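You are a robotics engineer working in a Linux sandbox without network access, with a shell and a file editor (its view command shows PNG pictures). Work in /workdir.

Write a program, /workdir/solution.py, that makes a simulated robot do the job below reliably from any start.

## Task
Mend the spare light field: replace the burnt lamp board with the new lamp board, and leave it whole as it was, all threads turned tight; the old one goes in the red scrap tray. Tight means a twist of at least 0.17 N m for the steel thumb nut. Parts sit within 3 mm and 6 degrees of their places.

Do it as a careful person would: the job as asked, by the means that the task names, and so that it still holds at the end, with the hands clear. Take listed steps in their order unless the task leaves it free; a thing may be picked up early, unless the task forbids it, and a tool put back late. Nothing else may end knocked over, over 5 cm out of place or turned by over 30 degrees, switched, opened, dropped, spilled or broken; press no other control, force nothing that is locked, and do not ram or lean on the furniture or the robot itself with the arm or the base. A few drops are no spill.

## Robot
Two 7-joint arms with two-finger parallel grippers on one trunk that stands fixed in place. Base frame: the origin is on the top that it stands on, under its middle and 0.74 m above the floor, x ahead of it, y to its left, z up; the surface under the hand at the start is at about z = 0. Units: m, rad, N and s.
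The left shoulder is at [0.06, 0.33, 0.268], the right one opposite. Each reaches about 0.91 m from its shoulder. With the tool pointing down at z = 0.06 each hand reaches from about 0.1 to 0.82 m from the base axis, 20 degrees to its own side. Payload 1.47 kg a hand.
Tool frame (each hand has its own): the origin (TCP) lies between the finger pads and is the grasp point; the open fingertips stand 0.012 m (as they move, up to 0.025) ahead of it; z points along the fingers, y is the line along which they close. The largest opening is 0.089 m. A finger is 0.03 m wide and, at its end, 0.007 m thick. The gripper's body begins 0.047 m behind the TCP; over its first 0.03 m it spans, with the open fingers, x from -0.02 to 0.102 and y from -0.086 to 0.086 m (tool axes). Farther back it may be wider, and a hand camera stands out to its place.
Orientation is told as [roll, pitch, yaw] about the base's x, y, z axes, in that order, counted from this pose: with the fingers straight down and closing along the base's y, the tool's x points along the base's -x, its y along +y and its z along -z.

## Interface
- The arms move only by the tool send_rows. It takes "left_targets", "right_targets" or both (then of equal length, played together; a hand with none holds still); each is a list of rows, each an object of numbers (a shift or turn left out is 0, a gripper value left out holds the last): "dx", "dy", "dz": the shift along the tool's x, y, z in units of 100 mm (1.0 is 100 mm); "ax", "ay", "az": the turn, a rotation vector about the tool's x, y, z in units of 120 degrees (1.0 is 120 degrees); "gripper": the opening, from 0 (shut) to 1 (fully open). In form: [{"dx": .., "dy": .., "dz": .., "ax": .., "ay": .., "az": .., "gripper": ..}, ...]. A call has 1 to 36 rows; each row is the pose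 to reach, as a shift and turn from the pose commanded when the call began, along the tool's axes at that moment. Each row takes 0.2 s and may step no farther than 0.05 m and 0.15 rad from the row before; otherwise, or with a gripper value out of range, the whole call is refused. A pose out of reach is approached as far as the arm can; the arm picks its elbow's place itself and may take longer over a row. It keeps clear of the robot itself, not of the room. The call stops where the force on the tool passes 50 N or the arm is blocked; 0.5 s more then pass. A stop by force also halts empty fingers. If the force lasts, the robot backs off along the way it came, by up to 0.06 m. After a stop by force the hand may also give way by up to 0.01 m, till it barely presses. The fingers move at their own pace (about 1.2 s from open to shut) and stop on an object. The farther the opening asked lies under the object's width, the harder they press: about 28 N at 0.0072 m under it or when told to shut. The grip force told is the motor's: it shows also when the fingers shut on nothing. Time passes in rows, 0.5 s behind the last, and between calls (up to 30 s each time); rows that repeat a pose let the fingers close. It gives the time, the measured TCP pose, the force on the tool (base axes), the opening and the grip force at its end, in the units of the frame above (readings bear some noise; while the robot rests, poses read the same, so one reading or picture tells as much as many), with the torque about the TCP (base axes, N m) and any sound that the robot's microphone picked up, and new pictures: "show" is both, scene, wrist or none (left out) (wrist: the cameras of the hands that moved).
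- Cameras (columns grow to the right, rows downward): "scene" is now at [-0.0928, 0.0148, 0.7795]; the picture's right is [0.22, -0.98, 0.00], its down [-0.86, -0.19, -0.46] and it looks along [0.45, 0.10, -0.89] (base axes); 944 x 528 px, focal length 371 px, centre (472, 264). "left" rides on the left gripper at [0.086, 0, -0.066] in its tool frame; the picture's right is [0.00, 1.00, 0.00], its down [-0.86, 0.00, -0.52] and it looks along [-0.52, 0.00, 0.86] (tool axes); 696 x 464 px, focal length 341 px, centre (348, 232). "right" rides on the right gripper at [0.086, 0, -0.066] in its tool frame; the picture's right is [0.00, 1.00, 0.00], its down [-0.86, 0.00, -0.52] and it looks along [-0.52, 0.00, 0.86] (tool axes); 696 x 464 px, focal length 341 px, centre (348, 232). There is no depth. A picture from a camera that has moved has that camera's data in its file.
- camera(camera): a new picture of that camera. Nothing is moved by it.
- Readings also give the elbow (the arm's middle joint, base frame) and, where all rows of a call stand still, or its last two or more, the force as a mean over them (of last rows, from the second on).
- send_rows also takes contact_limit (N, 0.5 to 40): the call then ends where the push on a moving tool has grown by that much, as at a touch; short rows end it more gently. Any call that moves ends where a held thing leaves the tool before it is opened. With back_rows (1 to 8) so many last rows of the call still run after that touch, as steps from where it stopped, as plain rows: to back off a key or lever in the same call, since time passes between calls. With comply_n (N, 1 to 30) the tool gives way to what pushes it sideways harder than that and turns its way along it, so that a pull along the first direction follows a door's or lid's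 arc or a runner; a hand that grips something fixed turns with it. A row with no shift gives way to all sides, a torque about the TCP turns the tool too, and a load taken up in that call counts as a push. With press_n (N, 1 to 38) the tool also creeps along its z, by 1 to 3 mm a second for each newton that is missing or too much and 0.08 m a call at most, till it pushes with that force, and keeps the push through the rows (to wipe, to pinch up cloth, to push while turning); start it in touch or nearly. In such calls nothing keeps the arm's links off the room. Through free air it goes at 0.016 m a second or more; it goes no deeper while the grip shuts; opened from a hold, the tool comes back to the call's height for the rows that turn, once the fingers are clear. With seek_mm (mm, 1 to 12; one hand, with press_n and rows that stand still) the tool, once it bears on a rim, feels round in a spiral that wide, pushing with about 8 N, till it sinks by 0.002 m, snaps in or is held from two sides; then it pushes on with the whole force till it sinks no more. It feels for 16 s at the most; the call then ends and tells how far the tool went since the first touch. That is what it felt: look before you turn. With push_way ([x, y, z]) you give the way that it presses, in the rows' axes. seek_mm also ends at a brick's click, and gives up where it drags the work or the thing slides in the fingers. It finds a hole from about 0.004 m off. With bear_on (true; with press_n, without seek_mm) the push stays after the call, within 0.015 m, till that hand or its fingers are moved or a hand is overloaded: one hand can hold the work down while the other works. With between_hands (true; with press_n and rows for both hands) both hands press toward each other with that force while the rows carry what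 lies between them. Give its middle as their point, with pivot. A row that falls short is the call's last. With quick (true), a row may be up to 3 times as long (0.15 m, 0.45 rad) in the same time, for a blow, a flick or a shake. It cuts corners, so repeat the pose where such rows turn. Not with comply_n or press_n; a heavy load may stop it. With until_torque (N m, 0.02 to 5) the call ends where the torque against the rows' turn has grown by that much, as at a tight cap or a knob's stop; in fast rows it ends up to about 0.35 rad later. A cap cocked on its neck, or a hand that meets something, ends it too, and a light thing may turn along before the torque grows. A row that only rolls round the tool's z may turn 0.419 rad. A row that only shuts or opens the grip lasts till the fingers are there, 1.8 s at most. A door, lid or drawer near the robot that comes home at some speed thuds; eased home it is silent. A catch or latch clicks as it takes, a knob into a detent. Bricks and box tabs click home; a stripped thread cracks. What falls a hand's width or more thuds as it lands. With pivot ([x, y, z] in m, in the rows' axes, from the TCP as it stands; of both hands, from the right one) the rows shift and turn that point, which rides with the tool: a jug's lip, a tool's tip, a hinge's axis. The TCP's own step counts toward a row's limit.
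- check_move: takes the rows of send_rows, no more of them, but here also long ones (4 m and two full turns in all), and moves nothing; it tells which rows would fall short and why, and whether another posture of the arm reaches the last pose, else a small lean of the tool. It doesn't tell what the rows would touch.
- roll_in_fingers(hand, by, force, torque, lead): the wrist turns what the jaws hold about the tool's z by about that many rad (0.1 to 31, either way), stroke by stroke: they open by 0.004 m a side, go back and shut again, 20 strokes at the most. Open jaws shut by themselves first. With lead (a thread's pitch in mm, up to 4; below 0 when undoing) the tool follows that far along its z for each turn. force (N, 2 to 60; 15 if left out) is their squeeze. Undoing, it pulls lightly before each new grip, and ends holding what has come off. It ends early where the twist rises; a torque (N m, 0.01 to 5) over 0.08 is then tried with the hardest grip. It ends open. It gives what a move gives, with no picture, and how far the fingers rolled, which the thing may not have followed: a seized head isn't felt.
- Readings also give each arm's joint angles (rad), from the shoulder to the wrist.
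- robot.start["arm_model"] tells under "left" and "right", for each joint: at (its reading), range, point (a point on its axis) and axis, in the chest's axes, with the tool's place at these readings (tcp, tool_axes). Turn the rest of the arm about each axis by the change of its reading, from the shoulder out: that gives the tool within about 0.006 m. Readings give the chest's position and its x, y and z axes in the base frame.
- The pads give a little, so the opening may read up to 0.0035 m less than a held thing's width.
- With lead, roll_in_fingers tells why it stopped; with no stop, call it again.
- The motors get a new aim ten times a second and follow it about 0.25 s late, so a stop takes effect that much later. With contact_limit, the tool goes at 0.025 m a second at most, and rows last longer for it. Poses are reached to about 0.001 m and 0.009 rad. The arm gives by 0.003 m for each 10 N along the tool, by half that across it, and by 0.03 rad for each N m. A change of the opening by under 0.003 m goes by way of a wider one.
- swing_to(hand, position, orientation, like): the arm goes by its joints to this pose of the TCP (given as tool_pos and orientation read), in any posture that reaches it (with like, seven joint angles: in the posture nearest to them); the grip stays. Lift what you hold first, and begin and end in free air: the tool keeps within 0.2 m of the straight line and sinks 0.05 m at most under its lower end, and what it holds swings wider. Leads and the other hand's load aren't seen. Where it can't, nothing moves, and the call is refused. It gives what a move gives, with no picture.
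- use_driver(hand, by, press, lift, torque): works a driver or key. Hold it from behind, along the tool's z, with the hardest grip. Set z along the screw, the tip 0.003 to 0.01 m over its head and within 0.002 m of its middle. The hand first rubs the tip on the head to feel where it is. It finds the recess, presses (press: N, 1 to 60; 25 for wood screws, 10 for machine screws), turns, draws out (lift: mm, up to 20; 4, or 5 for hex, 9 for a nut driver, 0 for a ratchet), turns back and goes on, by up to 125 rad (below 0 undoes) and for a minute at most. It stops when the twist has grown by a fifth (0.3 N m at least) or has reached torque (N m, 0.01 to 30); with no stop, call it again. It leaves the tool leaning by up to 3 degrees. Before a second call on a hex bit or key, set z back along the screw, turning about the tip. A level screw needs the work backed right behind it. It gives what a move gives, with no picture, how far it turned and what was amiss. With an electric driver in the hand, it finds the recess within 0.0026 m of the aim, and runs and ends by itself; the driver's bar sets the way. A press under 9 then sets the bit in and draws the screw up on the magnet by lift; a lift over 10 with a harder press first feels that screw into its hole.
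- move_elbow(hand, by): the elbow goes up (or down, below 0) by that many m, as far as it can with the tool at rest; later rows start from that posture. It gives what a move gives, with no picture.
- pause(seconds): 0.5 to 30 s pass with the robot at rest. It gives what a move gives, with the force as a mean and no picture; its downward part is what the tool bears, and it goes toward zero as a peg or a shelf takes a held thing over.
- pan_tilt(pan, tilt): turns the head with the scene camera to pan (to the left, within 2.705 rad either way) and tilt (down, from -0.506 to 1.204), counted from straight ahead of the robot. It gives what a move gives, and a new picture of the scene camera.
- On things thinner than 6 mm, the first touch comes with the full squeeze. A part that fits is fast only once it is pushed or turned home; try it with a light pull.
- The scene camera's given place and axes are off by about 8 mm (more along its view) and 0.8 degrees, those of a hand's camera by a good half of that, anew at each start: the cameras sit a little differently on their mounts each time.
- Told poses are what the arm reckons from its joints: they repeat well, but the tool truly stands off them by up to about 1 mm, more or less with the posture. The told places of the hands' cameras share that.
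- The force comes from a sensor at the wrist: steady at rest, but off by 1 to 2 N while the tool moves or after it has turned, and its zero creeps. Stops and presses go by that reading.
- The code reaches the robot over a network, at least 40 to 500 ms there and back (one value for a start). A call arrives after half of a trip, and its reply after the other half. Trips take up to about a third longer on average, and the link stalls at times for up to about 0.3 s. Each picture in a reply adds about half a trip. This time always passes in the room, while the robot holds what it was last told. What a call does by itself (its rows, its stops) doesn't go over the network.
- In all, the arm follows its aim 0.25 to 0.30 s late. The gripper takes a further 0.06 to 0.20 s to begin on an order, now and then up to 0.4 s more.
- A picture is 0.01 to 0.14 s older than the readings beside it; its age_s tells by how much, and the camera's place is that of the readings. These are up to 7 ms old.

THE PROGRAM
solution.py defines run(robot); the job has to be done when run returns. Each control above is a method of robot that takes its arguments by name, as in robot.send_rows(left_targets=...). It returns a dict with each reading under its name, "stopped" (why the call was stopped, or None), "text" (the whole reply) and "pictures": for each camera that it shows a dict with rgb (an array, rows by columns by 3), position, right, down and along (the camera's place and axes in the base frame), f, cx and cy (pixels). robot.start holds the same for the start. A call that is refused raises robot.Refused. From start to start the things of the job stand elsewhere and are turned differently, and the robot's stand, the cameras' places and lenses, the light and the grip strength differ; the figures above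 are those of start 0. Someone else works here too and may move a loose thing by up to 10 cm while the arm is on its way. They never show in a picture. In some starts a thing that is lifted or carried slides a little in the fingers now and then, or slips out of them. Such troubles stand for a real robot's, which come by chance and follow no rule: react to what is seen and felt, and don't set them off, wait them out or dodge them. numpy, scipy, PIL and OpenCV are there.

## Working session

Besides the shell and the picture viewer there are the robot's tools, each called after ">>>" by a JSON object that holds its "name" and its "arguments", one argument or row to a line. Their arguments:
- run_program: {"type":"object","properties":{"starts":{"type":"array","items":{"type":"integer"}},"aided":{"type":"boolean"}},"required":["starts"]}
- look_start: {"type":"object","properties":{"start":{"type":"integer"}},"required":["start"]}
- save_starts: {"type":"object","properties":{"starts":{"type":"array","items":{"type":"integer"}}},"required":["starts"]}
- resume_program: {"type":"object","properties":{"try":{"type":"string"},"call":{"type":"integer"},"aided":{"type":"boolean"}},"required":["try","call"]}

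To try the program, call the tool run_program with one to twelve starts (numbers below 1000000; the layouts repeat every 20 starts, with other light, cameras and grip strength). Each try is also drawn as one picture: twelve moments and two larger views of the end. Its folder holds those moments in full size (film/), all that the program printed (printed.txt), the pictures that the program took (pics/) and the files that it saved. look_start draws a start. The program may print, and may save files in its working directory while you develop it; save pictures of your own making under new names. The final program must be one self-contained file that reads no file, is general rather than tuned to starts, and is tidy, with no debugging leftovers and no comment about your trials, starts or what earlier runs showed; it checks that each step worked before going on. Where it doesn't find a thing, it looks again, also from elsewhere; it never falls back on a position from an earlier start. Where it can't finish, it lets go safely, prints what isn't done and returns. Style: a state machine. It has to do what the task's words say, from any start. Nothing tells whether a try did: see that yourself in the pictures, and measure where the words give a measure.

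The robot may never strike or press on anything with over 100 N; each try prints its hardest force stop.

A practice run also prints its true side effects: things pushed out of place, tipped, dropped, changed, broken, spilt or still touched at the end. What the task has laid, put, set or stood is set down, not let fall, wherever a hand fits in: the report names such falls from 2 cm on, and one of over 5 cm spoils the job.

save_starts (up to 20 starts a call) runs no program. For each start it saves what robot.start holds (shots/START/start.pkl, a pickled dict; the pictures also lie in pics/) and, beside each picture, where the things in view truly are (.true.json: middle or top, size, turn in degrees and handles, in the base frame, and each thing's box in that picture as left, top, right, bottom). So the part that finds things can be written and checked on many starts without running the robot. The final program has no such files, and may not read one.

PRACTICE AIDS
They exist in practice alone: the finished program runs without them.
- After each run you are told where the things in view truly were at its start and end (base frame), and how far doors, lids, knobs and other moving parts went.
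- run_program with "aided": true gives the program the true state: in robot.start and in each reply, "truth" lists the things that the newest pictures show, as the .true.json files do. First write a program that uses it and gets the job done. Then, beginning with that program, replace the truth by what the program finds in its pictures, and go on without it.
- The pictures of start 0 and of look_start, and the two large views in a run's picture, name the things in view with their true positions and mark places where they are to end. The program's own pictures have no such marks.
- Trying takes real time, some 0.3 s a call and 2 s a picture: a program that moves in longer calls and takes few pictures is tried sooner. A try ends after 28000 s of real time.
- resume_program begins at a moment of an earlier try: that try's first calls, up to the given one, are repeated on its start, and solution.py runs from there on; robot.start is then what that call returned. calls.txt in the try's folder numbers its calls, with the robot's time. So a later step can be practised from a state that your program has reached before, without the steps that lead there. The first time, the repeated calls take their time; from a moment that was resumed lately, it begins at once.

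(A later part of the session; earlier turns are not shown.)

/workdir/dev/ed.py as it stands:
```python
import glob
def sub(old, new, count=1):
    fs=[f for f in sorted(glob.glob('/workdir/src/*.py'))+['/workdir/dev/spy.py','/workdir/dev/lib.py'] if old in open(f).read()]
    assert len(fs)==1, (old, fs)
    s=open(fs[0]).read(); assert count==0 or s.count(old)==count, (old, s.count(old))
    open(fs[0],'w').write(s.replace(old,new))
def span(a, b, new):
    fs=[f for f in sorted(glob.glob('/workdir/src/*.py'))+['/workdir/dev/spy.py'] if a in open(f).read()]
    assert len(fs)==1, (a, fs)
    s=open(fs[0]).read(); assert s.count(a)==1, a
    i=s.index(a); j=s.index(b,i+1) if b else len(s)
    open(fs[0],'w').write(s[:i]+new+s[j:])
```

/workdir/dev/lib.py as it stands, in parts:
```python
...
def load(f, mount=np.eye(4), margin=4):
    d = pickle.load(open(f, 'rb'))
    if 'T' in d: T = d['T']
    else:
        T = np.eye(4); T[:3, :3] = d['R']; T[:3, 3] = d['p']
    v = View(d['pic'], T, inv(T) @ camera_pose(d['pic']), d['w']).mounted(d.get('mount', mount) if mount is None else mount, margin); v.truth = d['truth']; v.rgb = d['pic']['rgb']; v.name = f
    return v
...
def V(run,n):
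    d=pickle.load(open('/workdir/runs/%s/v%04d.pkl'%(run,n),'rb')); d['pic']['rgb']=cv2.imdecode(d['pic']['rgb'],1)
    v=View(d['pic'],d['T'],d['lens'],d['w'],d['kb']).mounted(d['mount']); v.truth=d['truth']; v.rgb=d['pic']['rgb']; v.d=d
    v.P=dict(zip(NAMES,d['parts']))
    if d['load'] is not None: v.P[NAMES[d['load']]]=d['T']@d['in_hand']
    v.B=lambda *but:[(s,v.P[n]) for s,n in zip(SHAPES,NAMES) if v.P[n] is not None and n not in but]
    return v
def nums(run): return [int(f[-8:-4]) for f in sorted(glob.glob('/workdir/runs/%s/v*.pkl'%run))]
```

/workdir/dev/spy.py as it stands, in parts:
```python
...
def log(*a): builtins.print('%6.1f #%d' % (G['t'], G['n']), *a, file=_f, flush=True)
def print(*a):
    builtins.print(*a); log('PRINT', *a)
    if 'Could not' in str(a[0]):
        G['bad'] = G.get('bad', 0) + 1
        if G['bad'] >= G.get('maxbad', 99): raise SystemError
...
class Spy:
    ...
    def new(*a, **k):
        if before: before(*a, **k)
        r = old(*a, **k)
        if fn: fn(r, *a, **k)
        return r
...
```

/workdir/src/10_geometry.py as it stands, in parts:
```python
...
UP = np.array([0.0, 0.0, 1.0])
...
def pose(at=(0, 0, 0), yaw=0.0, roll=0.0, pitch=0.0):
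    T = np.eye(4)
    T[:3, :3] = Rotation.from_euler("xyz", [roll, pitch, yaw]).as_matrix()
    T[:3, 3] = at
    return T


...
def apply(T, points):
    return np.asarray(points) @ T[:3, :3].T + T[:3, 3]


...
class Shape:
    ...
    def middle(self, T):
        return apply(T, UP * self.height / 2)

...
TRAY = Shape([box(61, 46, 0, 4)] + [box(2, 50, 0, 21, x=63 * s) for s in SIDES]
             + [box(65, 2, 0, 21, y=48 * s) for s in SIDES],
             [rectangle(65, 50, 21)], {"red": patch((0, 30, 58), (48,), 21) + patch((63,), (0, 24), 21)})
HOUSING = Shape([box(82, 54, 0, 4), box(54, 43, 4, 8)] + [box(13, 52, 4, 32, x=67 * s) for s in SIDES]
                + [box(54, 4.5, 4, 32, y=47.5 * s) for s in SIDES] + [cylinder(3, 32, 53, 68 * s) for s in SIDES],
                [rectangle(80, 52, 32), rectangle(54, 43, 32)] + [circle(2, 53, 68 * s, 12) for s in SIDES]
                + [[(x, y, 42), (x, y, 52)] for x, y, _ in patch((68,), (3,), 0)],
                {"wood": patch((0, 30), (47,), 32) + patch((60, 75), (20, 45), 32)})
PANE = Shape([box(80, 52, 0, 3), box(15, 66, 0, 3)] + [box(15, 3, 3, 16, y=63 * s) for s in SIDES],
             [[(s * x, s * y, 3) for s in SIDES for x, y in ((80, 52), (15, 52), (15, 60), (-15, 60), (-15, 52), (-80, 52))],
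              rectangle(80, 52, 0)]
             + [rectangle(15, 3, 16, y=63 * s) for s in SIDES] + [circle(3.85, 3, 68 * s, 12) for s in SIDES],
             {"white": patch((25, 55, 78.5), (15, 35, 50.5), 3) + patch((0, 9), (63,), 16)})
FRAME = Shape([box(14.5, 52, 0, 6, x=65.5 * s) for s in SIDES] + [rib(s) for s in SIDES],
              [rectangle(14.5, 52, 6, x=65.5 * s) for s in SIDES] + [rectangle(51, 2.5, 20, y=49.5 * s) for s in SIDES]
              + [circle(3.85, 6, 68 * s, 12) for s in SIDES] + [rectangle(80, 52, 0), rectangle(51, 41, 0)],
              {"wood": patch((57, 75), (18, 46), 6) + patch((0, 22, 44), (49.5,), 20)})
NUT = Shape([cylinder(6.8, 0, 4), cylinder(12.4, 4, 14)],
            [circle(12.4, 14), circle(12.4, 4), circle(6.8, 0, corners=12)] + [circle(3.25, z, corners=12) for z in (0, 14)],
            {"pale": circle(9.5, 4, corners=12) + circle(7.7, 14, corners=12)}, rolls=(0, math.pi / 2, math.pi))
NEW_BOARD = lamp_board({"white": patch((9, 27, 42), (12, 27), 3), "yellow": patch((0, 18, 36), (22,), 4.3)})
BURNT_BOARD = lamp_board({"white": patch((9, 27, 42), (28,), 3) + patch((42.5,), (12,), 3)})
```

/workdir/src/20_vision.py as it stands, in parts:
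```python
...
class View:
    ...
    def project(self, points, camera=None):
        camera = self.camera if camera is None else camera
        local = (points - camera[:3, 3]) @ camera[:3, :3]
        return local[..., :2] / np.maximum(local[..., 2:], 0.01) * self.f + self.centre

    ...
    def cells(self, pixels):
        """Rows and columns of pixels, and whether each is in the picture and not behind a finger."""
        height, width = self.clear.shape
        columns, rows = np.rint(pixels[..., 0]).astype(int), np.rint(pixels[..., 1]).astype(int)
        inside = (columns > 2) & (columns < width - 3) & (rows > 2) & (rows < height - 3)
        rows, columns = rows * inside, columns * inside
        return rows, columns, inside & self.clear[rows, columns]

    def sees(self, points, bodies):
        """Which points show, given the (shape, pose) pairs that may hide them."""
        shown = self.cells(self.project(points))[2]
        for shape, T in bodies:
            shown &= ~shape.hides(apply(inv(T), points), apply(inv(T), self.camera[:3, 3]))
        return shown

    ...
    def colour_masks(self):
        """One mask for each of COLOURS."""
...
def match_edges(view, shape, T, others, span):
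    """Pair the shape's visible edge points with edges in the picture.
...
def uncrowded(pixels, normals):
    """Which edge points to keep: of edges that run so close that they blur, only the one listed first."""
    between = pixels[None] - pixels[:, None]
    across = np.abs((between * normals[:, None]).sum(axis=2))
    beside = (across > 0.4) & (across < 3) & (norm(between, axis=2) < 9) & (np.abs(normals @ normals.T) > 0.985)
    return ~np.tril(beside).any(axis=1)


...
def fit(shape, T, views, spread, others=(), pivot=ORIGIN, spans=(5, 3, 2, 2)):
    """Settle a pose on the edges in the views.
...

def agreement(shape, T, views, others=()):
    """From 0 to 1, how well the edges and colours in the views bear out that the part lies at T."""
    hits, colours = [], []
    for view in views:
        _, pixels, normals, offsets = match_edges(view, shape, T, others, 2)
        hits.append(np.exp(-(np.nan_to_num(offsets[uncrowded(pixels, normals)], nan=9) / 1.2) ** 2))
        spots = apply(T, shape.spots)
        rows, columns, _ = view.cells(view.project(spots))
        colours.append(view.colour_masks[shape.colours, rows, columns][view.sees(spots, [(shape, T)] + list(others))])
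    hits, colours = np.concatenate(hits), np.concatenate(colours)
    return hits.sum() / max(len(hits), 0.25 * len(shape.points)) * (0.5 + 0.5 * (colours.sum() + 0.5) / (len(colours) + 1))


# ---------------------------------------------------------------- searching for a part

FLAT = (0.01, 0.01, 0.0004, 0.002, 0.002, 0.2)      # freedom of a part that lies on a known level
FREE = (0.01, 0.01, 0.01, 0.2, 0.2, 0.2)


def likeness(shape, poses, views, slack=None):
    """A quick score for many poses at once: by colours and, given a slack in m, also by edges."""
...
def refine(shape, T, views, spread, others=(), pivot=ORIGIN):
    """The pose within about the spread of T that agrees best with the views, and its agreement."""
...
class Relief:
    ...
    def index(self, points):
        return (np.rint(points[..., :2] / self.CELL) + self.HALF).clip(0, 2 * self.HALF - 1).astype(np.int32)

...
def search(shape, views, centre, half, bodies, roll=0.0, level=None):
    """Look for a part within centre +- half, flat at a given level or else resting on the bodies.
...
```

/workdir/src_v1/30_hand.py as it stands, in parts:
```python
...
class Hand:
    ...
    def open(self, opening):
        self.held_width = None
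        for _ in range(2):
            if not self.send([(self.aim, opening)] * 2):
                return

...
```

```bash
cd /workdir; python dev/sum.py 013; awk '$1>=290' runs/013_start11/log.txt | grep -v '      \. ' | cut -c1-260 | head -50
```

```text
013_start1 920.2 el 0.38 F3 tz [0.31, 0.34] q [(0.67, 'red#485'), (0.7, 'nut#428')] |new -0 |pan 0 |fra 3 |thu -1 |thu 0
013_start4 1110.6 el 0.33 F4 tz [0.27, 0.28] q [(0.68, 'new#261'), (0.68, 'nut#418')] slid#192[0 0 4] |new slid#256[0 0 5] -0 |pan 0 |fra 3 |thu 0 |thu -0
013_start5 1110.2 el 0.47 F3 tz [0.28, 0.37] q [(0.16, 'pane#295'), (0.63, 'new#257')] |new 0 |pan <#283 the pane is no longer where it was> |pan NC#295 0 |fra -0 |thu -0 |thu 0
013_start6 928.1 el 0.40 F8 tz [0.32, 0.3] q [(0.03, 'new#262'), (0.73, 'red#27')] |new <#250 the new lamp board is no longer where it was> |new NC#262 0 |pan 1 |fra 0 |thu -0 |thu -1
013_start7 938.8 el 0.43 F3 tz [0.29, 0.32] q [(0.01, 'nut#175'), (0.63, 'burnt#239')] NC#175 |new -0 |pan 1 |fra -0 |thu 0 |thu -0
013_start8 1021.1 el 0.36 F4 tz [0.33, 0.28] q [(0.01, 'nut#438'), (0.6, 'new#278')] |new slid#267[ 2 -1 -2] 3 slid#272[-2  1  2] 2 |pan 1 |fra 0 |thu 0 |thu <#425 the thumb nut is no longer where it was> |thu NC#438 -0
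013_start9 894.0 el 0.44 F3 tz [0.33, 0.33] q [(0.75, 'new#266'), (0.78, 'burnt#233')] |new -0 |pan 0 |fra 3 |thu 0 |thu 0
013_start11 780.3 el 0.28 F3 tz [] q [(0.24, 'nut#153'), (0.24, 'nut#203')] <#107 the part slipped out of the fingers> NC#130 NC#134 NC#138 NC#148 NC#153 NC#157 <#157 the thumb nut is nowhere to be seen> NC#180 NC#185 NC#189 NC#199 NC#203 NC#208 <#208 the thumb nut is nowhere to be seen> NC#231 NC#235 NC#239 NC#249 NC#253 NC#257 <#257 the thumb nut is nowhere to be seen> <#402 there is no way to grip the thumb nut> <#441 a move was stopped in row 3 (left hand): the arm was blocked> <#441 780.3 #441 PRINT dev stop>
013_start12 901.9 el 0.46 F4 tz [0.35, 0.31] q [(0.33, 'new#242'), (0.69, 'red#487')] slid#226[1 0 6] |new NC#242 -0 |pan 1 |fra 1 |thu -1 |thu -0
013_start13 964.1 el 0.45 F5 tz [0.32, 0.33] q [(0.71, 'nut#418'), (0.76, 'burnt#229')] |new 0 |pan 0 |fra slid#326[ 0  1 -3] 7 |thu -1 |thu -0
013_start14 1140.9 el 0.25 F5 tz [0.04, 0.31, 0.34] q [(0.65, 'new#285'), (0.67, 'burnt#246')] <#62 the part slipped out of the fingers> |new slid#280[ 1  0 -2] 0 |pan 0 |fra 0 |thu -0 <#427 the fingers slip before the nut is tight> |thu |thu -0
013_start15 873.4 el 0.41 F5 tz [0.33, 0.32] q [(0.64, 'new#257'), (0.68, 'burnt#233')] |new 0 |pan -0 |fra 1 |thu -0 |thu -0
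 308.4 #107 PRINT Could not undo the second thumb nut yet: the part slipped out of the fingers
 308.4 #107 STATE recover 
 317.0 #111 STATE undo thumb nut
 323.2 #115    refine2 new [391.1 108.9  17.5] y86.0 t0.4 ERR [ 0.1 -0.1 -0.5] y-94.0 t0 q0.84
 331.6 #120    refine2 nut [ 305.6 -163.1   15.8] y-0.0 t0.9 ERR [-0.4 -0.1 -0.2] y-150.0 t0 q0.88
 344.4 #126    search nut ['nut [363.7 113.8  23.3] y93.7 t8.6 ERR [139.7  -2.2 -39.7] y52.0 t0 q0.13', 'nut [370.4 111.1  17.1] y-76.3 t19.8 ERR [146.4  -4.9 -45.9] y52.0 t0 q0.10']
 344.4 #126    search nut ['nut [200.9  31.3  58.1] y88.7 t105.7 ERR [-23.1 -84.7  -4.9] y52.0 t0 q0.49', 'nut [201.9  19.3  61.8] y94.4 t105.1 ERR [-22.1 -96.7  -1.2] y52.0 t0 q0.46']
 344.4 #126    search nut ['nut [200.7  23.5  57.5] y84.1 t105.7 ERR [-23.3 -92.5  -5.5] y52.0 t0 q0.50', 'nut [197.6  76.7  62.1] y109.3 t105.3 ERR [-26.4 -39.3  -0.9] y52.0 t0 q0.33']
 357.5 #130    refine2 nut [192.   20.8  58.7] y88.4 t99.1 ERR [-32.  -95.2  -4.3] y52.0 t0 q0.29
 357.5 #130   NOT CONFIRMED thumb nut
 364.0 #134    refine2 nut [192.7  27.8  63.2] y89.0 t97.2 ERR [-31.3 -88.2   0.2] y52.0 t0 q0.36
 364.0 #134   NOT CONFIRMED thumb nut
 370.5 #138    refine2 nut [192.9  15.3  65.8] y90.2 t97.3 ERR [ -31.1 -100.7    2.8] y52.0 t0 q0.33
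 370.5 #138   NOT CONFIRMED thumb nut
 383.4 #144    search nut ['nut [429.7 238.1  10.8] y14.5 t71.1 ERR [205.7 122.1 -52.2] y52.0 t0 q0.41', 'nut [429.  221.9  12.9] y76.0 t72.6 ERR [205.  105.9 -50.1] y52.0 t0 q0.36']
 383.4 #144    search nut ['nut [197.5  55.8  53.4] y92.0 t105.6 ERR [-26.5 -60.2  -9.6] y52.0 t0 q0.45', 'nut [198.5   6.9  54.8] y84.2 t105.2 ERR [ -25.5 -109.1   -8.2] y52.0 t0 q0.40']
 383.4 #144    search nut ['nut [425.5 212.8  24.3] y87.1 t106.6 ERR [201.5  96.8 -38.7] y52.0 t0 q0.21', 'nut [410.7 124.9  23.3] y-62.3 t147.7 ERR [186.7   8.9 -39.7] y52.0 t0 q0.08']
 395.4 #148    refine2 nut [190.6  56.4  53.6] y84.4 t98.0 ERR [-33.4 -59.6  -9.4] y52.0 t0 q0.28
 395.4 #148   NOT CONFIRMED thumb nut
 404.0 #153    refine2 nut [433.6 229.5  11.6] y-21.0 t82.5 ERR [209.6 113.5 -51.4] y52.0 t0 q0.24
 404.0 #153   NOT CONFIRMED thumb nut
 411.3 #157    refine2 nut [191.   11.5  51.1] y87.4 t96.5 ERR [ -33.  -104.5  -11.9] y52.0 t0 q0.41
 411.3 #157   NOT CONFIRMED thumb nut
 411.3 #157 PRINT Could not undo the second thumb nut yet: the thumb nut is nowhere to be seen
 411.3 #157 STATE recover 
 417.6 #161 STATE undo thumb nut
 423.9 #165    refine2 new [390.9 108.8  17.7] y86.0 t0.4 ERR [-0.1 -0.2 -0.3] y-94.0 t0 q0.85
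 432.4 #170    refine2 nut [ 305.4 -163.3   16. ] y1.0 t4.1 ERR [-0.6 -0.3 -0. ] y-150.0 t0 q0.83
 445.1 #176    search nut ['nut [432.1 258.5  18.5] y-72.0 t71.9 ERR [208.1 142.5 -44.5] y52.0 t0 q0.39', 'nut [364.4  92.5  15.2] y-19.4 t25.0 ERR [140.4 -23.5 -47.8] y52.0 t0 q0.23']
 445.1 #176    search nut ['nut [190.6  55.1  74.3] y-88.5 t75.8 ERR [-33.4 -60.9  11.3] y52.0 t0 q0.63', 'nut [198.5  48.   49.5] y84.0 t105.2 ERR [-25.5 -68.  -13.5] y52.0 t0 q0.45']
 445.1 #176    search nut ['nut [441.1 334.4  18.1] y-43.4 t112.7 ERR [217.1 218.4 -44.9] y52.0 t0 q0.47', 'nut [447.5 338.6  13.1] y118.6 t113.8 ERR [223.5 222.6 -49.9] y52.0 t0 q0.34']
 458.7 #180    refine2 nut [182.   49.7  78.6] y-89.9 t87.3 ERR [-42.  -66.3  15.6] y52.0 t0 q0.37
 458.7 #180   NOT CONFIRMED thumb nut
 467.9 #185    refine2 nut [456.4 330.1  20.8] y-64.8 t99.2 ERR [232.4 214.1 -42.2] y52.0 t0 q0.35
 467.9 #185   NOT CONFIRMED thumb nut
 475.4 #189    refine2 nut [191.5  50.   55.5] y89.6 t97.9 ERR [-32.5 -66.   -7.5] y52.0 t0 q0.28
 475.4 #189   NOT CONFIRMED thumb nut
 486.2 #195    search nut ['nut [429.9 241.6  12.5] y51.3 t69.5 ERR [205.9 125.6 -50.5] y52.0 t0 q0.43', 'nut [192.3  45.3  48.4] y-55.7 t105.1 ERR [-31.7 -70.7 -14.6] y52.0 t0 q0.33']
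 486.2 #195    search nut ['nut [197.3  39.1  51.2] y94.3 t105.7 ERR [-26.7 -76.9 -11.8] y52.0 t0 q0.50', 'nut [197.7  35.3  52.1] y92.5 t105.4 ERR [-26.3 -80.7 -10.9] y52.0 t0 q0.48']
 486.2 #195    search nut ['nut [143.2 109.2  18. ] y-86.3 t109.3 ERR [-80.8  -6.8 -45. ] y52.0 t0 q0.25', 'nut [412.9 125.6  28.3] y86.1 t154.7 ERR [188.9   9.6 -34.7] y52.0 t0 q0.11']
 498.4 #199    refine2 nut [190.8  36.5  49.8] y91.0 t96.1 ERR [-33.2 -79.5 -13.2] y52.0 t0 q0.43
 498.4 #199   NOT CONFIRMED thumb nut
 504.9 #203    refine2 nut [189.9   9.9  53.8] y77.9 t105.8 ERR [ -34.1 -106.1   -9.2] y52.0 t0 q0.24
 504.9 #203   NOT CONFIRMED thumb nut
 513.6 #208    refine2 nut [432.8 237.7   7.7] y90.7 t90.1 ERR [208.8 121.7 -55.3] y52.0 t0 q0.33
 513.6 #208   NOT CONFIRMED thumb nut
 513.6 #208 PRINT Could not undo the second thumb nut yet: the thumb nut is nowhere to be seen
 513.6 #208 STATE recover 
 520.8 #212 STATE undo thumb nut
 527.0 #216    refine2 new [391.1 108.9  17.6] y85.9 t0.5 ERR [ 0.1 -0.1 -0.4] y-94.0 t0 q0.85
```

View /workdir/runs/013_start11/film.png

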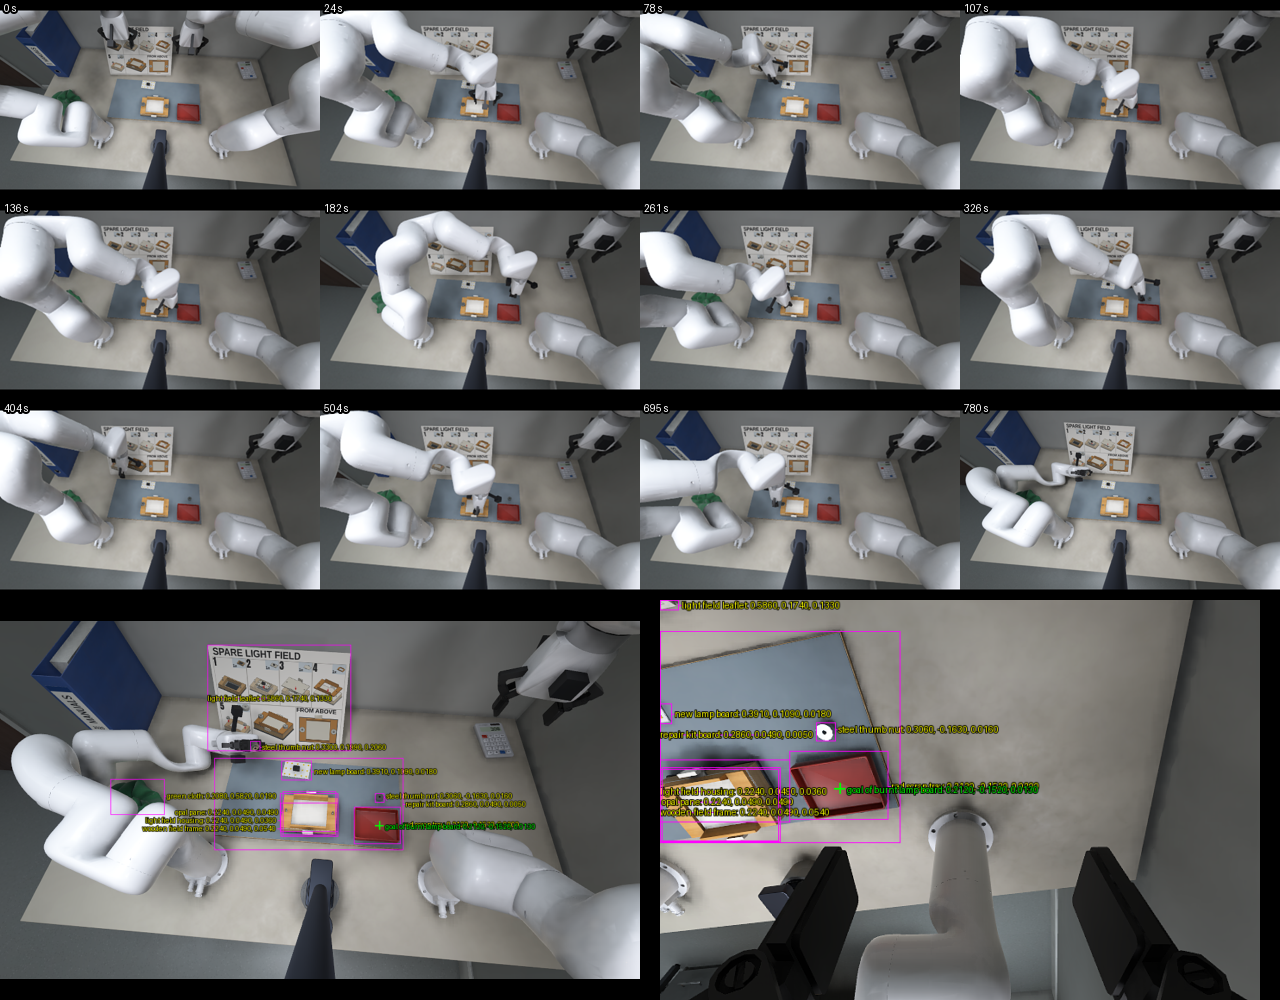

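```bash
cd /workdir && awk '$1>=300 && $1<=318' runs/013_start11/log.txt | sed 's/ q \[[^]]*\]//' | cut -c1-250; awk '$1>=640' runs/013_start11/log.txt | grep -v 'check' | sed 's/ el \[[^]]*\]//' | cut -c1-220 | awk '!/      \. / || $1>735' | tail -42; grep -m2 check runs/013_start11/log.txt; echo; awk '$1>=690 && $1<=880' runs/013_start14/log.txt | grep -E -A14 'reached nut.* 6[23]\.' | sed 's/ q \[[^]]*\]//' | cut -c1-230 | head -24
```

```text
 302.8 #104       . send 14  p [223.7 116.1  84. ] o [-0.002, 0.002, -1.569] F [-0.6, 0.6, 0.1] Tz 0.01 w 0.0248 el [-0.131, 0.273, 0.4891]  
 304.2 #105       . send 2  p [223.8 116.   84. ] o [-0.002, 0.0, -1.574] F [0.0, 1.0, 0.1] Tz 0.02 w 0.0248 el [-0.131, 0.2732, 0.49]  
 307.3 #106       . send 11 {'contact_limit': 4.0} p [224.2 116.2 104.7] o [0.0, 0.0, -1.574] F [-0.2, -0.2, -0.3] Tz 0.0 w 0.0248 el [-0.1432, 0.2799, 0.48]  
 308.4 #107       . send 1 {'show': 'wrist'} p [224.  116.3 104.5] o [-0.002, 0.0, -1.574] F [0.0, -0.5, -0.1] Tz 0.0 w 0.0 el [-0.1432, 0.2799, 0.48] STOP stopped in row 1 (left hand): the held thing left the tool; the commanded pose is now the  
 308.4 #107 PRINT Could not undo the second thumb nut yet: the part slipped out of the fingers
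 308.4 #107 STATE recover 
 310.5 #108       . send 2  p [224.1 116.3 104.5] o [-0.002, 0.0, -1.574] F [0.2, -0.4, 0.0] Tz 0.0 w 0.036 el [-0.1432, 0.2799, 0.48]  
 311.6 #109       . send 1  p [224.  116.4 129.8] o [0.0, 0.0, -1.574] F [0.3, -0.2, -0.1] Tz 0.0 w 0.036 el [-0.1529, 0.286, 0.4708]  
 313.0 #110       . send 2  p [224.  116.5 200.3] o [0.0, 0.0, -1.574] F [-0.3, -0.3, 0.0] Tz 0.0 w 0.036 el [-0.1651, 0.2919, 0.4602]  
 317.0 #111       . swin 0 {'hand': 'left'} p [286.8  48.2 269.8] o [0.002, -0.002, 1.571] F [-0.3, -0.3, -0.1] Tz 0.01 w 0.036 el [0.024, 0.3808, 0.5589]  
 317.0 #111 STATE undo thumb nut
 664.3 #284   field housing [224.4  48.3  35.5] y90.2 t0.0 ERR [ 0.4  0.3 -0.5] y-90.0 t0
 671.0 #288    refine2 nut [223.9 116.4  66.4] y-66.3 t176.5 ERR [-0.1  0.4  3.4] y52.0 t0 q0.59
 671.0 #402 PRINT Could not undo the second thumb nut yet: there is no way to grip the thumb nut
 671.0 #402 STATE recover 
 719.0 #406 STATE undo thumb nut
 725.3 #410    refine2 new [390.9 108.9  17.1] y85.9 t0.3 ERR [-0.1 -0.1 -0.9] y-94.0 t0 q0.86
 733.8 #415    refine2 nut [ 305.9 -163.3   16.5] y-5.1 t0.7 ERR [-0.1 -0.3  0.5] y-150.0 t0 q0.91
 737.2 #416       . send 9  p [222.6 175.  133.9] o [-0.005, 0.349, 1.569] F [-1.3, -0.3, -0.2] Tz 0.05 w 0.0888 q [ 0.8 -1.2 -0.5  3.2 -0.2  0.9 -0.9]  
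 738.3 #417       . send 1 {'show': 'wrist'} p [222.8 174.8 134. ] o [-0.004, 0.344, 1.569] F [-1.1, 0.0, -0.1] Tz 0.04 w 0.0888 q [ 0.8 -1.2 -0.5  3.2 -0.2  0.9 -0.9]  
 740.2 #418       . send 4  p [222.5 138.5 153.3] o [-0.002, -0.115, 1.574] F [-0.2, -0.6, 0.0] Tz -0.01 w 0.0888 q [ 1.  -0.6 -0.1  2.8 -0.1  1.1 -0.5]  
 741.4 #419       . send 1 {'show': 'wrist'} p [222.5 138.5 153.3] o [-0.002, -0.115, 1.574] F [-0.2, -0.1, 0.1] Tz -0.01 w 0.0888 q [ 1.  -0.6 -0.1  2.8 -0.1  1.1 -0.5]  
 741.4 #419    refine2 nut [224.1 116.4  66.8] y-84.7 t176.3 ERR [0.1 0.4 3.8] y52.0 t0 q0.60
 743.7 #420       . send 4  p [223.  106.2 160.1] o [0.002, 0.341, 1.572] F [-1.1, -0.4, -0.2] Tz 0.04 w 0.0888 q [ 1.1 -0.9 -0.3  3.  -0.   0.7 -0.7]  
 744.8 #421       . send 1 {'show': 'wrist'} p [223.3 106.4 160.3] o [0.0, 0.342, 1.572] F [-1.2, -0.2, 0.1] Tz 0.05 w 0.0888 q [ 1.  -0.9 -0.3  3.  -0.   0.7 -0.7]  
 746.7 #422       . send 4  p [222.9  53.6 174.8] o [-0.002, -0.118, 1.578] F [-0.2, 0.2, 0.7] Tz -0.01 w 0.0888 q [ 1.1 -0.4 -0.1  2.5 -0.1  1.1 -0.4]  
 747.8 #423       . send 1 {'show': 'wrist'} p [223.   53.7 174.9] o [-0.002, -0.115, 1.576] F [-0.5, 0.1, 0.2] Tz -0.01 w 0.0888 q [ 1.1 -0.4 -0.1  2.5 -0.1  1.1 -0.4]  
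 747.8 #423    refine2 field frame [224.3  48.2  53.9] y90.3 t0.3 ERR [ 0.3  0.2 -0.1] y-90.0 t0 q0.91
 747.8 #423   field housing [224.4  48.3  35.5] y90.1 t0.0 ERR [ 0.4  0.3 -0.5] y-90.0 t0
 750.3 #424       . send 4  p [222.1 174.2 134.3] o [-0.004, 0.351, 1.567] F [-0.3, -0.5, -0.3] Tz 0.03 w 0.0888 q [ 0.8 -1.2 -0.5  3.2 -0.2  0.9 -0.9]  
 751.4 #425       . send 1 {'show': 'wrist'} p [222.6 174.4 134.7] o [-0.003, 0.342, 1.569] F [-0.6, -0.6, -0.1] Tz 0.03 w 0.0888 q [ 0.8 -1.2 -0.5  3.2 -0.2  0.9 -0.9]  
 753.3 #426       . send 4  p [223.  138.5 154.1] o [0.0, -0.117, 1.573] F [-0.4, -0.5, 0.1] Tz 0.0 w 0.0888 q [ 1.  -0.6 -0.1  2.8 -0.2  1.1 -0.5]  
 754.5 #427       . send 1 {'show': 'wrist'} p [223.1 138.5 154.1] o [0.0, -0.116, 1.574] F [-0.1, -0.6, 0.1] Tz -0.01 w 0.0888 q [ 1.  -0.6 -0.1  2.8 -0.2  1.1 -0.5]  
 754.5 #427    refine2 nut [224.  116.4  66.8] y-55.6 t177.6 ERR [0.  0.4 3.8] y52.0 t0 q0.58
 758.1 #429       . send 8  p [236.9 145.5  99.5] o [0.004, 0.748, 1.154] F [-1.7, -0.3, -0.3] Tz 0.14 w 0.0356 q [ 1.2 -0.8 -1.2  3.   0.   0.7 -1.8]  
 759.2 #430       . send 1 {'show': 'wrist'} p [236.9 145.6  99.4] o [0.005, 0.745, 1.155] F [-1.7, -0.2, -0.4] Tz 0.14 w 0.0356 q [ 1.2 -0.8 -1.2  3.   0.   0.7 -1.8]  
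 760.8 #431       . send 2  p [236.4 136.6  96.1] o [0.003, 0.764, 1.026] F [-1.7, -0.7, -0.6] Tz 0.1 w 0.0356 q [ 1.4 -0.8 -1.3  2.9  0.   0.7 -1.9]  
 761.9 #432       . send 1  p [236.4 137.9  93.7] o [0.002, 0.765, 1.028] F [-1.3, -0.6, -0.1] Tz 0.08 w 0.0356 q [ 1.4 -0.7 -1.3  2.9  0.   0.7 -1.9]  
 763.0 #433       . send 1  p [237.7 136.8  91.7] o [-0.007, 0.759, 1.012] F [-1.7, -0.1, -0.3] Tz 0.13 w 0.0356 q [ 1.4 -0.7 -1.3  2.9  0.   0.7 -1.9]  
 765.1 #434       . send 6 {'contact_limit': 4.0} p [230.7 128.4  79.6] o [0.004, 0.765, 1.028] F [0.3, -0.5, -0.3] Tz -0.06 w 0.0356 q [ 1.5 -0.7 -1.3  3.   0.1  0.6 -1.9]  
 765.1 #434   reached nut [223.9 116.3  67.1] y-121.5 t178.7 ERR [-0.1  0.3  4.1] y52.0 t0 cost 0.50 [-14.08   0.    -5.08]
 767.1 #435       . send 2  p [231.1 128.2  79.8] o [0.002, 0.764, 1.026] F [1.2, -1.0, 0.1] Tz 0.04 w 0.0248 q [ 1.5 -0.7 -1.3  3.   0.1  0.6 -1.9]  
 768.4 #436       . send 14 {'contact_limit': 4.0} p [230.4 128.2  79.8] o [0.003, 0.764, 1.028] F [-0.4, 0.1, 0.5] Tz 0.01 w 0.0248 q [ 1.5 -0.7 -1.3  3.   0.1  0.6 -1.9] STOP stopped in row 2 (left hand): the force on 
 772.1 #437       . send 14 {'contact_limit': 4.0} p [232.2 128.3 107.7] o [0.003, 0.763, 1.019] F [0.3, 0.5, -0.6] Tz -0.01 w 0.0248 q [ 1.3 -0.8 -1.2  2.9  0.   0.7 -1.8]  
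 773.2 #438       . send 1 {'show': 'wrist'} p [232.1 128.3 107.5] o [0.004, 0.763, 1.021] F [0.4, 0.4, -0.8] Tz -0.03 w 0.0248 q [ 1.3 -0.8 -1.2  2.9  0.   0.7 -1.8]  
 773.2 #438    refine1 nut [224.9 116.5  94.9] y-121.9 t179.7 ERR [-0.1 -0.5  3.9] y52.0 t0 q0.61
 773.2 #438   in hand [ 6.04 -0.08 13.6 ] [ 179.75 -179.95  -43.47]
 775.5 #439       . send 5  p [231.7 128.4 210.8] o [0.004, 0.763, 1.021] F [0.0, 0.4, -0.6] Tz 0.01 w 0.0248 q [ 1.2 -1.  -0.9  2.8  0.1  1.1 -1.6]  
 779.0 #440       . send 13  p [342.1 212.8 209.7] o [2.498, 0.704, -3.056] F [-2.1, -1.0, -1.9] Tz 0.12 w 0.0248 q [ 1.8 -1.4 -2.1  2.2  0.5  1.7 -1.6]  
 780.3 #441       . send 8  p [341.3 213.  194.6] o [2.499, 0.709, -3.054] F [-2.1, -0.8, -2.1] Tz 0.13 w 0.0248 q [ 1.9 -1.4 -2.2  2.1  0.5  1.7 -1.6] STOP stopped in row 3 (left hand): the arm was blocked (hand on some
 780.3 #441 PRINT Could not undo the second thumb nut yet: a move was stopped in row 3 (left hand): the arm was blocked (hand on something outside); the commanded pose is now the measured one
 780.3 #441 PRINT dev stop
 780.3 #441 END cpu 80.255466282
 671.0 #289    check left hand would fall short: row 2 (row 2: the arm would meet the robot's body; short by 0.012 m and 0.14 rad; another posture of the arm reaches the last pose)
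 671.0 #290    check left hand would fall short: row 2 (row 2: the arm would meet the robot's body; short by 0.012 m and 0.14 rad; another posture of the arm reaches the last pose)

 812.3 #396   reached nut [226.1 -71.9  62.9] y0.0 t0.0 ERR [ 0.1  0.1 -0.1] y-42.0 t0 cost 0.00 [ 0.  0. 28.]
 813.8 #397       . send 28 {'until_torque': 0.12} p [226.8 -70.9  94.6] o [-0.007, -0.01, -1.576] F [0.3, 0.2, 0.0] Tz 0.0 w 0.0 el [0.17, 0.2909, 0.542] STOP stopped in row 2 (left hand): the torque grew by the amount asked; the
 813.8 #397 STATE pull_tight 
 815.6 #398       . send 2  p [226.8 -71.   94.8] o [-0.005, -0.01, -1.576] F [0.2, -0.2, 0.1] Tz 0.0 w 0.036 el [0.17, 0.2909, 0.542]  
 819.1 #399       . send 13  p [226.5 -71.7  78.2] o [0.0, -0.002, 3.138] F [0.5, 0.4, 1.6] Tz 0.01 w 0.036 el [0.252, 0.3101, 0.495]  
 820.2 #400       . send 1  p [225.5 -71.6  78.2] o [0.0, -0.002, 3.14] F [0.5, 0.2, 1.2] Tz 0.01 w 0.036 el [0.252, 0.3101, 0.495]  
 821.3 #401       . send 1  p [226.6 -71.7  78.3] o [0.0, -0.002, 3.14] F [0.6, 0.2, 1.2] Tz 0.02 w 0.036 el [0.252, 0.3101, 0.495]  
 823.2 #402       . send 2  p [226.2 -71.7  78.3] o [0.002, 0.003, 3.136] F [1.4, 0.0, 1.4] Tz 0.0 w 0.0248 el [0.2509, 0.31, 0.4951]  
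 824.3 #403       . send 1  p [226.2 -71.7  78.3] o [0.002, 0.004, 3.085] F [0.5, -0.1, 1.2] Tz 0.02 w 0.0248 el [0.2531, 0.3098, 0.494]  
 825.4 #404       . send 1  p [226.2 -71.7  78.3] o [0.002, 0.003, 3.039] F [0.6, 0.4, 1.5] Tz 0.03 w 0.0248 el [0.2549, 0.3112, 0.492]  
 826.4 #405       . send 1  p [226.2 -71.7  78.2] o [0.002, 0.004, 2.984] F [0.5, 0.2, 1.6] Tz 0.03 w 0.0248 el [0.2572, 0.3121, 0.491]  
 827.5 #406       . send 1  p [226.2 -71.7  78.2] o [0.002, 0.004, 2.939] F [0.6, 0.5, 1.2] Tz 0.02 w 0.0248 el [0.2579, 0.3119, 0.4892]  
 828.7 #407       . send 1  p [226.2 -71.7  78.2] o [0.002, 0.004, 2.889] F [0.6, 0.7, 1.2] Tz 0.04 w 0.0248 el [0.2601, 0.313, 0.4881]  
 829.8 #408       . send 1  p [226.2 -71.7  78.2] o [0.002, 0.004, 2.838] F [0.4, 0.6, 1.4] Tz 0.03 w 0.0248 el [0.262, 0.314, 0.4859]  
 830.9 #409       . send 1  p [226.2 -71.7  78.2] o [0.002, 0.003, 2.786] F [0.4, 0.1, 1.1] Tz 0.03 w 0.0248 el [0.264, 0.3149, 0.484]  
```

```bash
cd /workdir && awk '$1>=797 && $1<=814' runs/013_start14/log.txt | cut -c1-330; grep -n "^39[67]" runs/013_start14/calls.txt | cut -c1-600; python - <<'E'
import pickle,glob
f=glob.glob('/workdir/shots/*/start.pkl')[0]
d=pickle.load(open(f,'rb'))
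for j in d['arm_model']['left']['joints'] if 'joints' in d['arm_model']['left'] else d['arm_model']['left'].items(): print(j)
print({k:v for k,v in d['arm_model']['left'].items() if k!='joints'})
E
awk '$1>=150 && $1<=260' runs/013_start14/log.txt | grep -v '      \. ' | cut -c1-200
```

```text
 797.8 #390       . send 1 {'show': 'wrist'} p [226.1 -50.8 151. ] o [0.002, -0.122, 1.569] F [0.0, -0.1, 0.5] Tz -0.01 w 0.0887 q [ 2.9 -1.  -1.4  2.2 -0.9  1.5  0.3] el [0.3021, 0.336, 0.442]  
 797.8 #390    refine2 nut [226.1 -71.9  62.9] y5.9 t1.6 ERR [ 0.1  0.1 -0.1] y-42.0 t0 q0.84
 804.4 #391       . send 25  p [226.3 -72.3 111.9] o [-0.003, 0.01, -1.573] F [-0.3, -0.1, 0.4] Tz 0.0 w 0.0363 q [ 3.  -0.3 -1.8  2.3 -0.4  0.8  3. ] el [0.1639, 0.2939, 0.5447]  
 805.5 #392       . send 1 {'show': 'wrist'} p [226.5 -72.1 111.8] o [-0.004, 0.011, -1.576] F [-0.2, 0.2, 0.1] Tz 0.0 w 0.0363 q [ 3.  -0.3 -1.8  2.3 -0.4  0.8  3. ] el [0.1639, 0.2939, 0.5447]  
 807.6 #393       . send 1  p [226.1 -72.4 106. ] o [-0.004, 0.011, -1.576] F [-0.1, 0.0, -0.1] Tz 0.0 w 0.0363 q [ 3.  -0.3 -1.8  2.3 -0.4  0.8  3.1] el [0.1669, 0.2918, 0.5429]  
 809.5 #394       . send 1  p [226.1 -72.1 103.2] o [0.005, 0.002, -1.567] F [-0.2, 0.0, -0.3] Tz -0.01 w 0.0363 q [ 3.  -0.3 -1.8  2.3 -0.4  0.8  3.1] el [0.1659, 0.2911, 0.5441]  
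 810.6 #395       . send 1  p [226.1 -71.9  99.9] o [0.004, 0.002, -1.565] F [-0.1, 0.0, 0.0] Tz -0.01 w 0.0363 q [ 3.  -0.3 -1.8  2.3 -0.4  0.8  3.1] el [0.1669, 0.29, 0.543]  
 812.3 #396       . send 6 {'contact_limit': 4.0} p [226.2 -70.   92.9] o [-0.005, -0.006, -1.574] F [0.0, 0.1, -0.2] Tz 0.0 w 0.0363 q [ 3.  -0.3 -1.9  2.3 -0.4  0.7  3.1] el [0.1709, 0.29, 0.541]  ['left hand out of reach, approached as far as the arm can row 4 (row 4: joint 1, 7 at its end (1 is at the shoulder); ']
 812.3 #396   reached nut [226.1 -71.9  62.9] y0.0 t0.0 ERR [ 0.1  0.1 -0.1] y-42.0 t0 cost 0.00 [ 0.  0. 28.]
 813.8 #397       . send 28 {'until_torque': 0.12} p [226.8 -70.9  94.6] o [-0.007, -0.01, -1.576] F [0.3, 0.2, 0.0] Tz 0.0 w 0.0 q [ 3.  -0.3 -1.9  2.3 -0.4  0.7  3.1] el [0.17, 0.2909, 0.542] STOP stopped in row 2 (left hand): the torque grew by the amount asked; the commanded pose is n ['left hand out of reach, approached as 
 813.8 #397 STATE pull_tight 
396:396 812.3 s send_rows
397:397 813.8 s send_rows
('at', [0.92712, -0.48311, -0.30962, 2.13471, -0.14242, 1.47061, -2.47383])
('range', [[-3.05433, 3.05433], [-2.02458, 2.05949], [-3.05433, 3.05433], [-0.05236, 3.15905], [-3.05433, 3.05433], [-1.65806, 3.10669], [-3.05433, 3.05433]])
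('point', [[0.06, 0.33, 0.0], [0.06, 0.33, 0.0], [-0.0217, 0.4389, 0.2595], [0.0177, 0.413, 0.2827], [0.2986, 0.2066, 0.325], [0.2986, 0.2066, 0.325], [0.3584, 0.1597, 0.2281]])
('axis', [[0.0, 0.0, -1.0], [0.7999, 0.6002, 0.0], [0.2788, -0.3716, -0.8856], [0.5999, 0.7875, -0.1415], [-0.7828, 0.6142, 0.0994], [0.6173, 0.7868, -0.0004], [-0.0002, 0.0007, 1.0]])
('slides', [False, False, False, False, False, False, False])
('tcp', [0.3585, 0.1596, 0.0783])
('tool_axes', [[-1.0, -0.0025, -0.0002], [-0.0025, 1.0, -0.0007], [0.0002, -0.0007, -1.0]])
{'at': [0.92712, -0.48311, -0.30962, 2.13471, -0.14242, 1.47061, -2.47383], 'range': [[-3.05433, 3.05433], [-2.02458, 2.05949], [-3.05433, 3.05433], [-0.05236, 3.15905], [-3.05433, 3.05433], [-1.65806, 3.10669], [-3.05433, 3.05433]], 'point': [[0.06, 0.33, 0.0], [0.06, 0.33, 0.0], [-0.0217, 0.4389, 0.2595], [0.0177, 0.413, 0.2827], [0.2986, 0.2066, 0.325], [0.2986, 0.2066, 0.325], [0.3584, 0.1597, 0.2281]], 'axis': [[0.0, 0.0, -1.0], [0.7999, 0.6002, 0.0], [0.2788, -0.3716, -0.8856], [0.5999, 0.7875, -0.1415], [-0.7828, 0.6142, 0.0994], [0.6173, 0.7868, -0.0004], [-0.0002, 0.0007, 1.0]], 'slides': [False, False, False, False, False, False, False], 'tcp': [0.3585, 0.1596, 0.0783], 'tool_axes': [[-1.0, -0.0025, -0.0002], [-0.0025, 1.0, -0.0007], [0.0002, -0.0007, -1.0]]}
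 182.3 #61    refine1 nut [226.4 -71.5  82.5] y-0.4 t1.4 ERR [0.4 0.5 0.5] y49.0 t0 q0.72
 182.3 #61   in hand [ 0.11  0.17 28.43] [-89.75   0.29  -1.21]
 187.2 #62 PRINT Could not undo the first thumb nut yet: the part slipped out of the fingers
 187.2 #62 STATE recover 
 194.2 #66 STATE undo thumb nut
 201.7 #70    refine2 new [394.7 295.4  15.3] y90.7 t8.9 ERR [-0.3  0.4 -0.7] y-89.0 t9 q0.77
 212.8 #76    search nut ['nut [ 272.2 -107.4   16.1] y-10.5 t1.9 ERR [-0.8  0.6  0.1] y-42.0 t0 q0.76', 'nut [ 272.3 -107.5   16.1] y-165.3 t1.5 ERR [-0.7  0.5  0.1] y-42.0 t0 q0.76']
 212.8 #76    search nut ['nut [ 435.6 -196.9   13.1] y-109.7 t113.4 ERR [162.6 -88.9  -2.9] y-42.0 t0 q0.65', 'nut [ 435.1 -213.7   12.8] y-71.9 t113.1 ERR [ 162.1 -105.7   -3.2] y-42.0 t0 q0.49']
 212.8 #76    search nut ['nut [438.5  42.   15.1] y-74.4 t112.3 ERR [213.5 -22.  -41.9] y-89.0 t0 q0.45', 'nut [431.3 -53.5  27.9] y63.6 t114.5 ERR [158.3  54.5  11.9] y-42.0 t0 q0.39']
 228.2 #82    refine2 nut [ 272.9 -107.8   16.6] y-10.5 t0.6 ERR [-0.1  0.2  0.6] y-42.0 t0 q0.76
 234.8 #86    refine2 field frame [225.6  -3.7  54. ] y90.4 t0.4 ERR [-0.4  0.3 -0. ] y-89.0 t0 q0.89
 234.8 #86   field housing [225.7  -3.7  35.5] y90.4 t0.0 ERR [-0.3  0.3 -0.5] y-89.0 t0
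 243.7 #92    refine2 nut [ 272.9 -107.8   16.3] y3.2 t1.0 ERR [-0.1  0.2  0.3] y-42.0 t0 q0.84
 243.7 #92 STATE undo thumb nut
 251.8 #96    refine2 new [394.4 295.4  14.4] y90.6 t8.5 ERR [-0.6  0.4 -1.6] y-89.0 t9 q0.76
```

```bash
cd /workdir && cp -r src src_v2 && python - <<'E'
exec(open('dev/ed.py').read())
# ---- vision
span("def agreement(shape, T, views, others=()):","# ---------------------------------------------------------------- searching",'''def agreement(shape, T, views, others=()):
    """From 0 to 1, how well the edges and colours in the views bear out that the part lies at T.

    Edges must be found in both directions of a picture, so that a long straight line passes for nothing.
    """
    found, expected, colours = 0, 0, []
    for view in views:
        _, pixels, normals, offsets = match_edges(view, shape, T, others, 2)
        keep = uncrowded(pixels, normals)
        normals, hits = normals[keep], np.exp(-(np.nan_to_num(offsets[keep], nan=9) / 1.2) ** 2)
        shares = np.linalg.eigvals(np.linalg.solve(normals.T @ normals + 0.2 * np.eye(2), normals.T * hits @ normals))
        found, expected = found + len(hits) * np.abs(shares).min(), expected + len(hits)
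        spots = apply(T, shape.spots)
        rows, columns, _ = view.cells(view.project(spots))
        colours.append(view.colour_masks[shape.colours, rows, columns][view.sees(spots, [(shape, T)] + list(others))])
    colours = np.concatenate(colours)
    return found / max(expected, 0.25 * len(shape.points)) * (0.5 + 0.5 * (colours.sum() + 0.5) / (len(colours) + 1))


''')
E
cat > dev/t6.py <<'E'
"""agreement statistics at true poses and at refuted guesses"""
exec(open('/workdir/dev/lib.py').read())
import re
src=open('/workdir/src_v2/20_vision.py').read(); i=src.index('def agreement'); new=agreement
exec(src[i:src.index('# -----',i)]); old=agreement; agreement=new
SH={'red':TRAY,'housing':HOUSING,'burnt':BURNT_BOARD,'new':NEW_BOARD,'pane':PANE,'field':FRAME,'nut':NUT}
def one(run):
    out=[]; N=nums(run)
    for l in open('/workdir/runs/%s/log.txt'%run):
        m=re.search(r'#(\d+) +refine(\d) (\w+)[a-z ]* \[([^]]*)\] y(\S+) t(\S+).* q(\S+)',l)
        if not m: continue
        n,k,shape=int(m[1]),int(m[2]),SH[m[3]]; vs=[V(run,a) for a in N[N.index(n)-k+1:N.index(n)+1]]
        mid=np.array(m[4].split(),float)/1000; yaw,t,q=math.radians(float(m[5])),math.radians(float(m[6])),float(m[7])
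        B=[(s,P) for s,P in vs[-1].B() if not (s is shape and norm(s.middle(P)-mid)<0.03)]
        if t>0.5:
            best=max((refine(shape,pose(mid,yaw,r)@pose(-UP*shape.height/2),vs,(.001,.001,.001,.05,.05,.05),B) for r in (t,-t)),key=lambda a:a[1]); T=best[0]
        else: T=fit(shape,pose(mid-UP*shape.height/2,yaw),vs,(.001,.001,.001,.05,.05,.01),B)
        out.append((m[3],k,q>0.5 and t<0.5,old(shape,T,vs,B),new(shape,T,vs,B),run,n))
    return out
from multiprocessing import Pool
R=sum(Pool(2).map(one,sys.argv[1:]),[])
for key in sorted({r[:3] for r in R}):
    a=np.array([r[3:5] for r in R if r[:3]==key]); w=min((r for r in R if r[:3]==key),key=lambda r:r[4] if key[2] else -r[4])
    print(key,len(a),'old',np.percentile(a[:,0],[0,10,50,100]),'new',np.percentile(a[:,1],[0,10,50,100]),w[5:])
E
time OMP_NUM_THREADS=1 python dev/t6.py $(ls runs | grep 013)
```

```text
('burnt', 1, True) 33 old [0.63 0.69 0.77 0.84] new [0.51 0.58 0.7  0.78] ('013_start7', 239)
('burnt', 2, True) 33 old [0.72 0.74 0.77 0.85] new [0.66 0.7  0.72 0.81] ('013_start5', 217)
('field', 1, True) 66 old [0.46 0.8  0.84 0.9 ] new [0.41 0.74 0.8  0.89] ('013_start13', 326)
('field', 2, True) 117 old [0.75 0.86 0.9  0.96] new [0.67 0.82 0.89 0.95] ('013_start1', 311)
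('housing', 2, True) 35 old [0.82 0.88 0.92 0.95] new [0.77 0.85 0.9  0.95] ('013_start5', 243)
('new', 1, True) 35 old [0.57 0.63 0.75 0.84] new [0.47 0.53 0.66 0.8 ] ('013_start8', 278)
('new', 2, False) 2 old [0.03 0.06 0.18 0.32] new [0.03 0.04 0.07 0.11] ('013_start12', 242)
('new', 2, True) 87 old [0.55 0.76 0.82 0.88] new [0.4  0.66 0.74 0.8 ] ('013_start6', 35)
('nut', 1, False) 1 old [0.61 0.61 0.61 0.61] new [0.56 0.56 0.56 0.56] ('013_start11', 438)
('nut', 1, True) 133 old [0.65 0.71 0.82 0.96] new [0.53 0.67 0.78 0.94] ('013_start11', 61)
('nut', 2, False) 24 old [0.01 0.04 0.29 0.63] new [0.   0.01 0.06 0.6 ] ('013_start11', 280)
('nut', 2, True) 177 old [0.7  0.77 0.86 0.94] new [0.6  0.7  0.83 0.92] ('013_start1', 43)
('pane', 1, True) 66 old [0.7  0.77 0.83 0.9 ] new [0.67 0.74 0.79 0.9 ] ('013_start6', 323)
('pane', 2, False) 1 old [0.16 0.16 0.16 0.16] new [0.06 0.06 0.06 0.06] ('013_start5', 295)
('pane', 2, True) 56 old [0.75 0.86 0.9  0.95] new [0.67 0.82 0.88 0.94] ('013_start8', 316)
('red', 2, True) 34 old [0.7  0.74 0.77 0.87] new [0.55 0.62 0.7  0.86] ('013_start15', 482)
real	1m39.775s
user	3m5.670s
sys	0m2.731s
```

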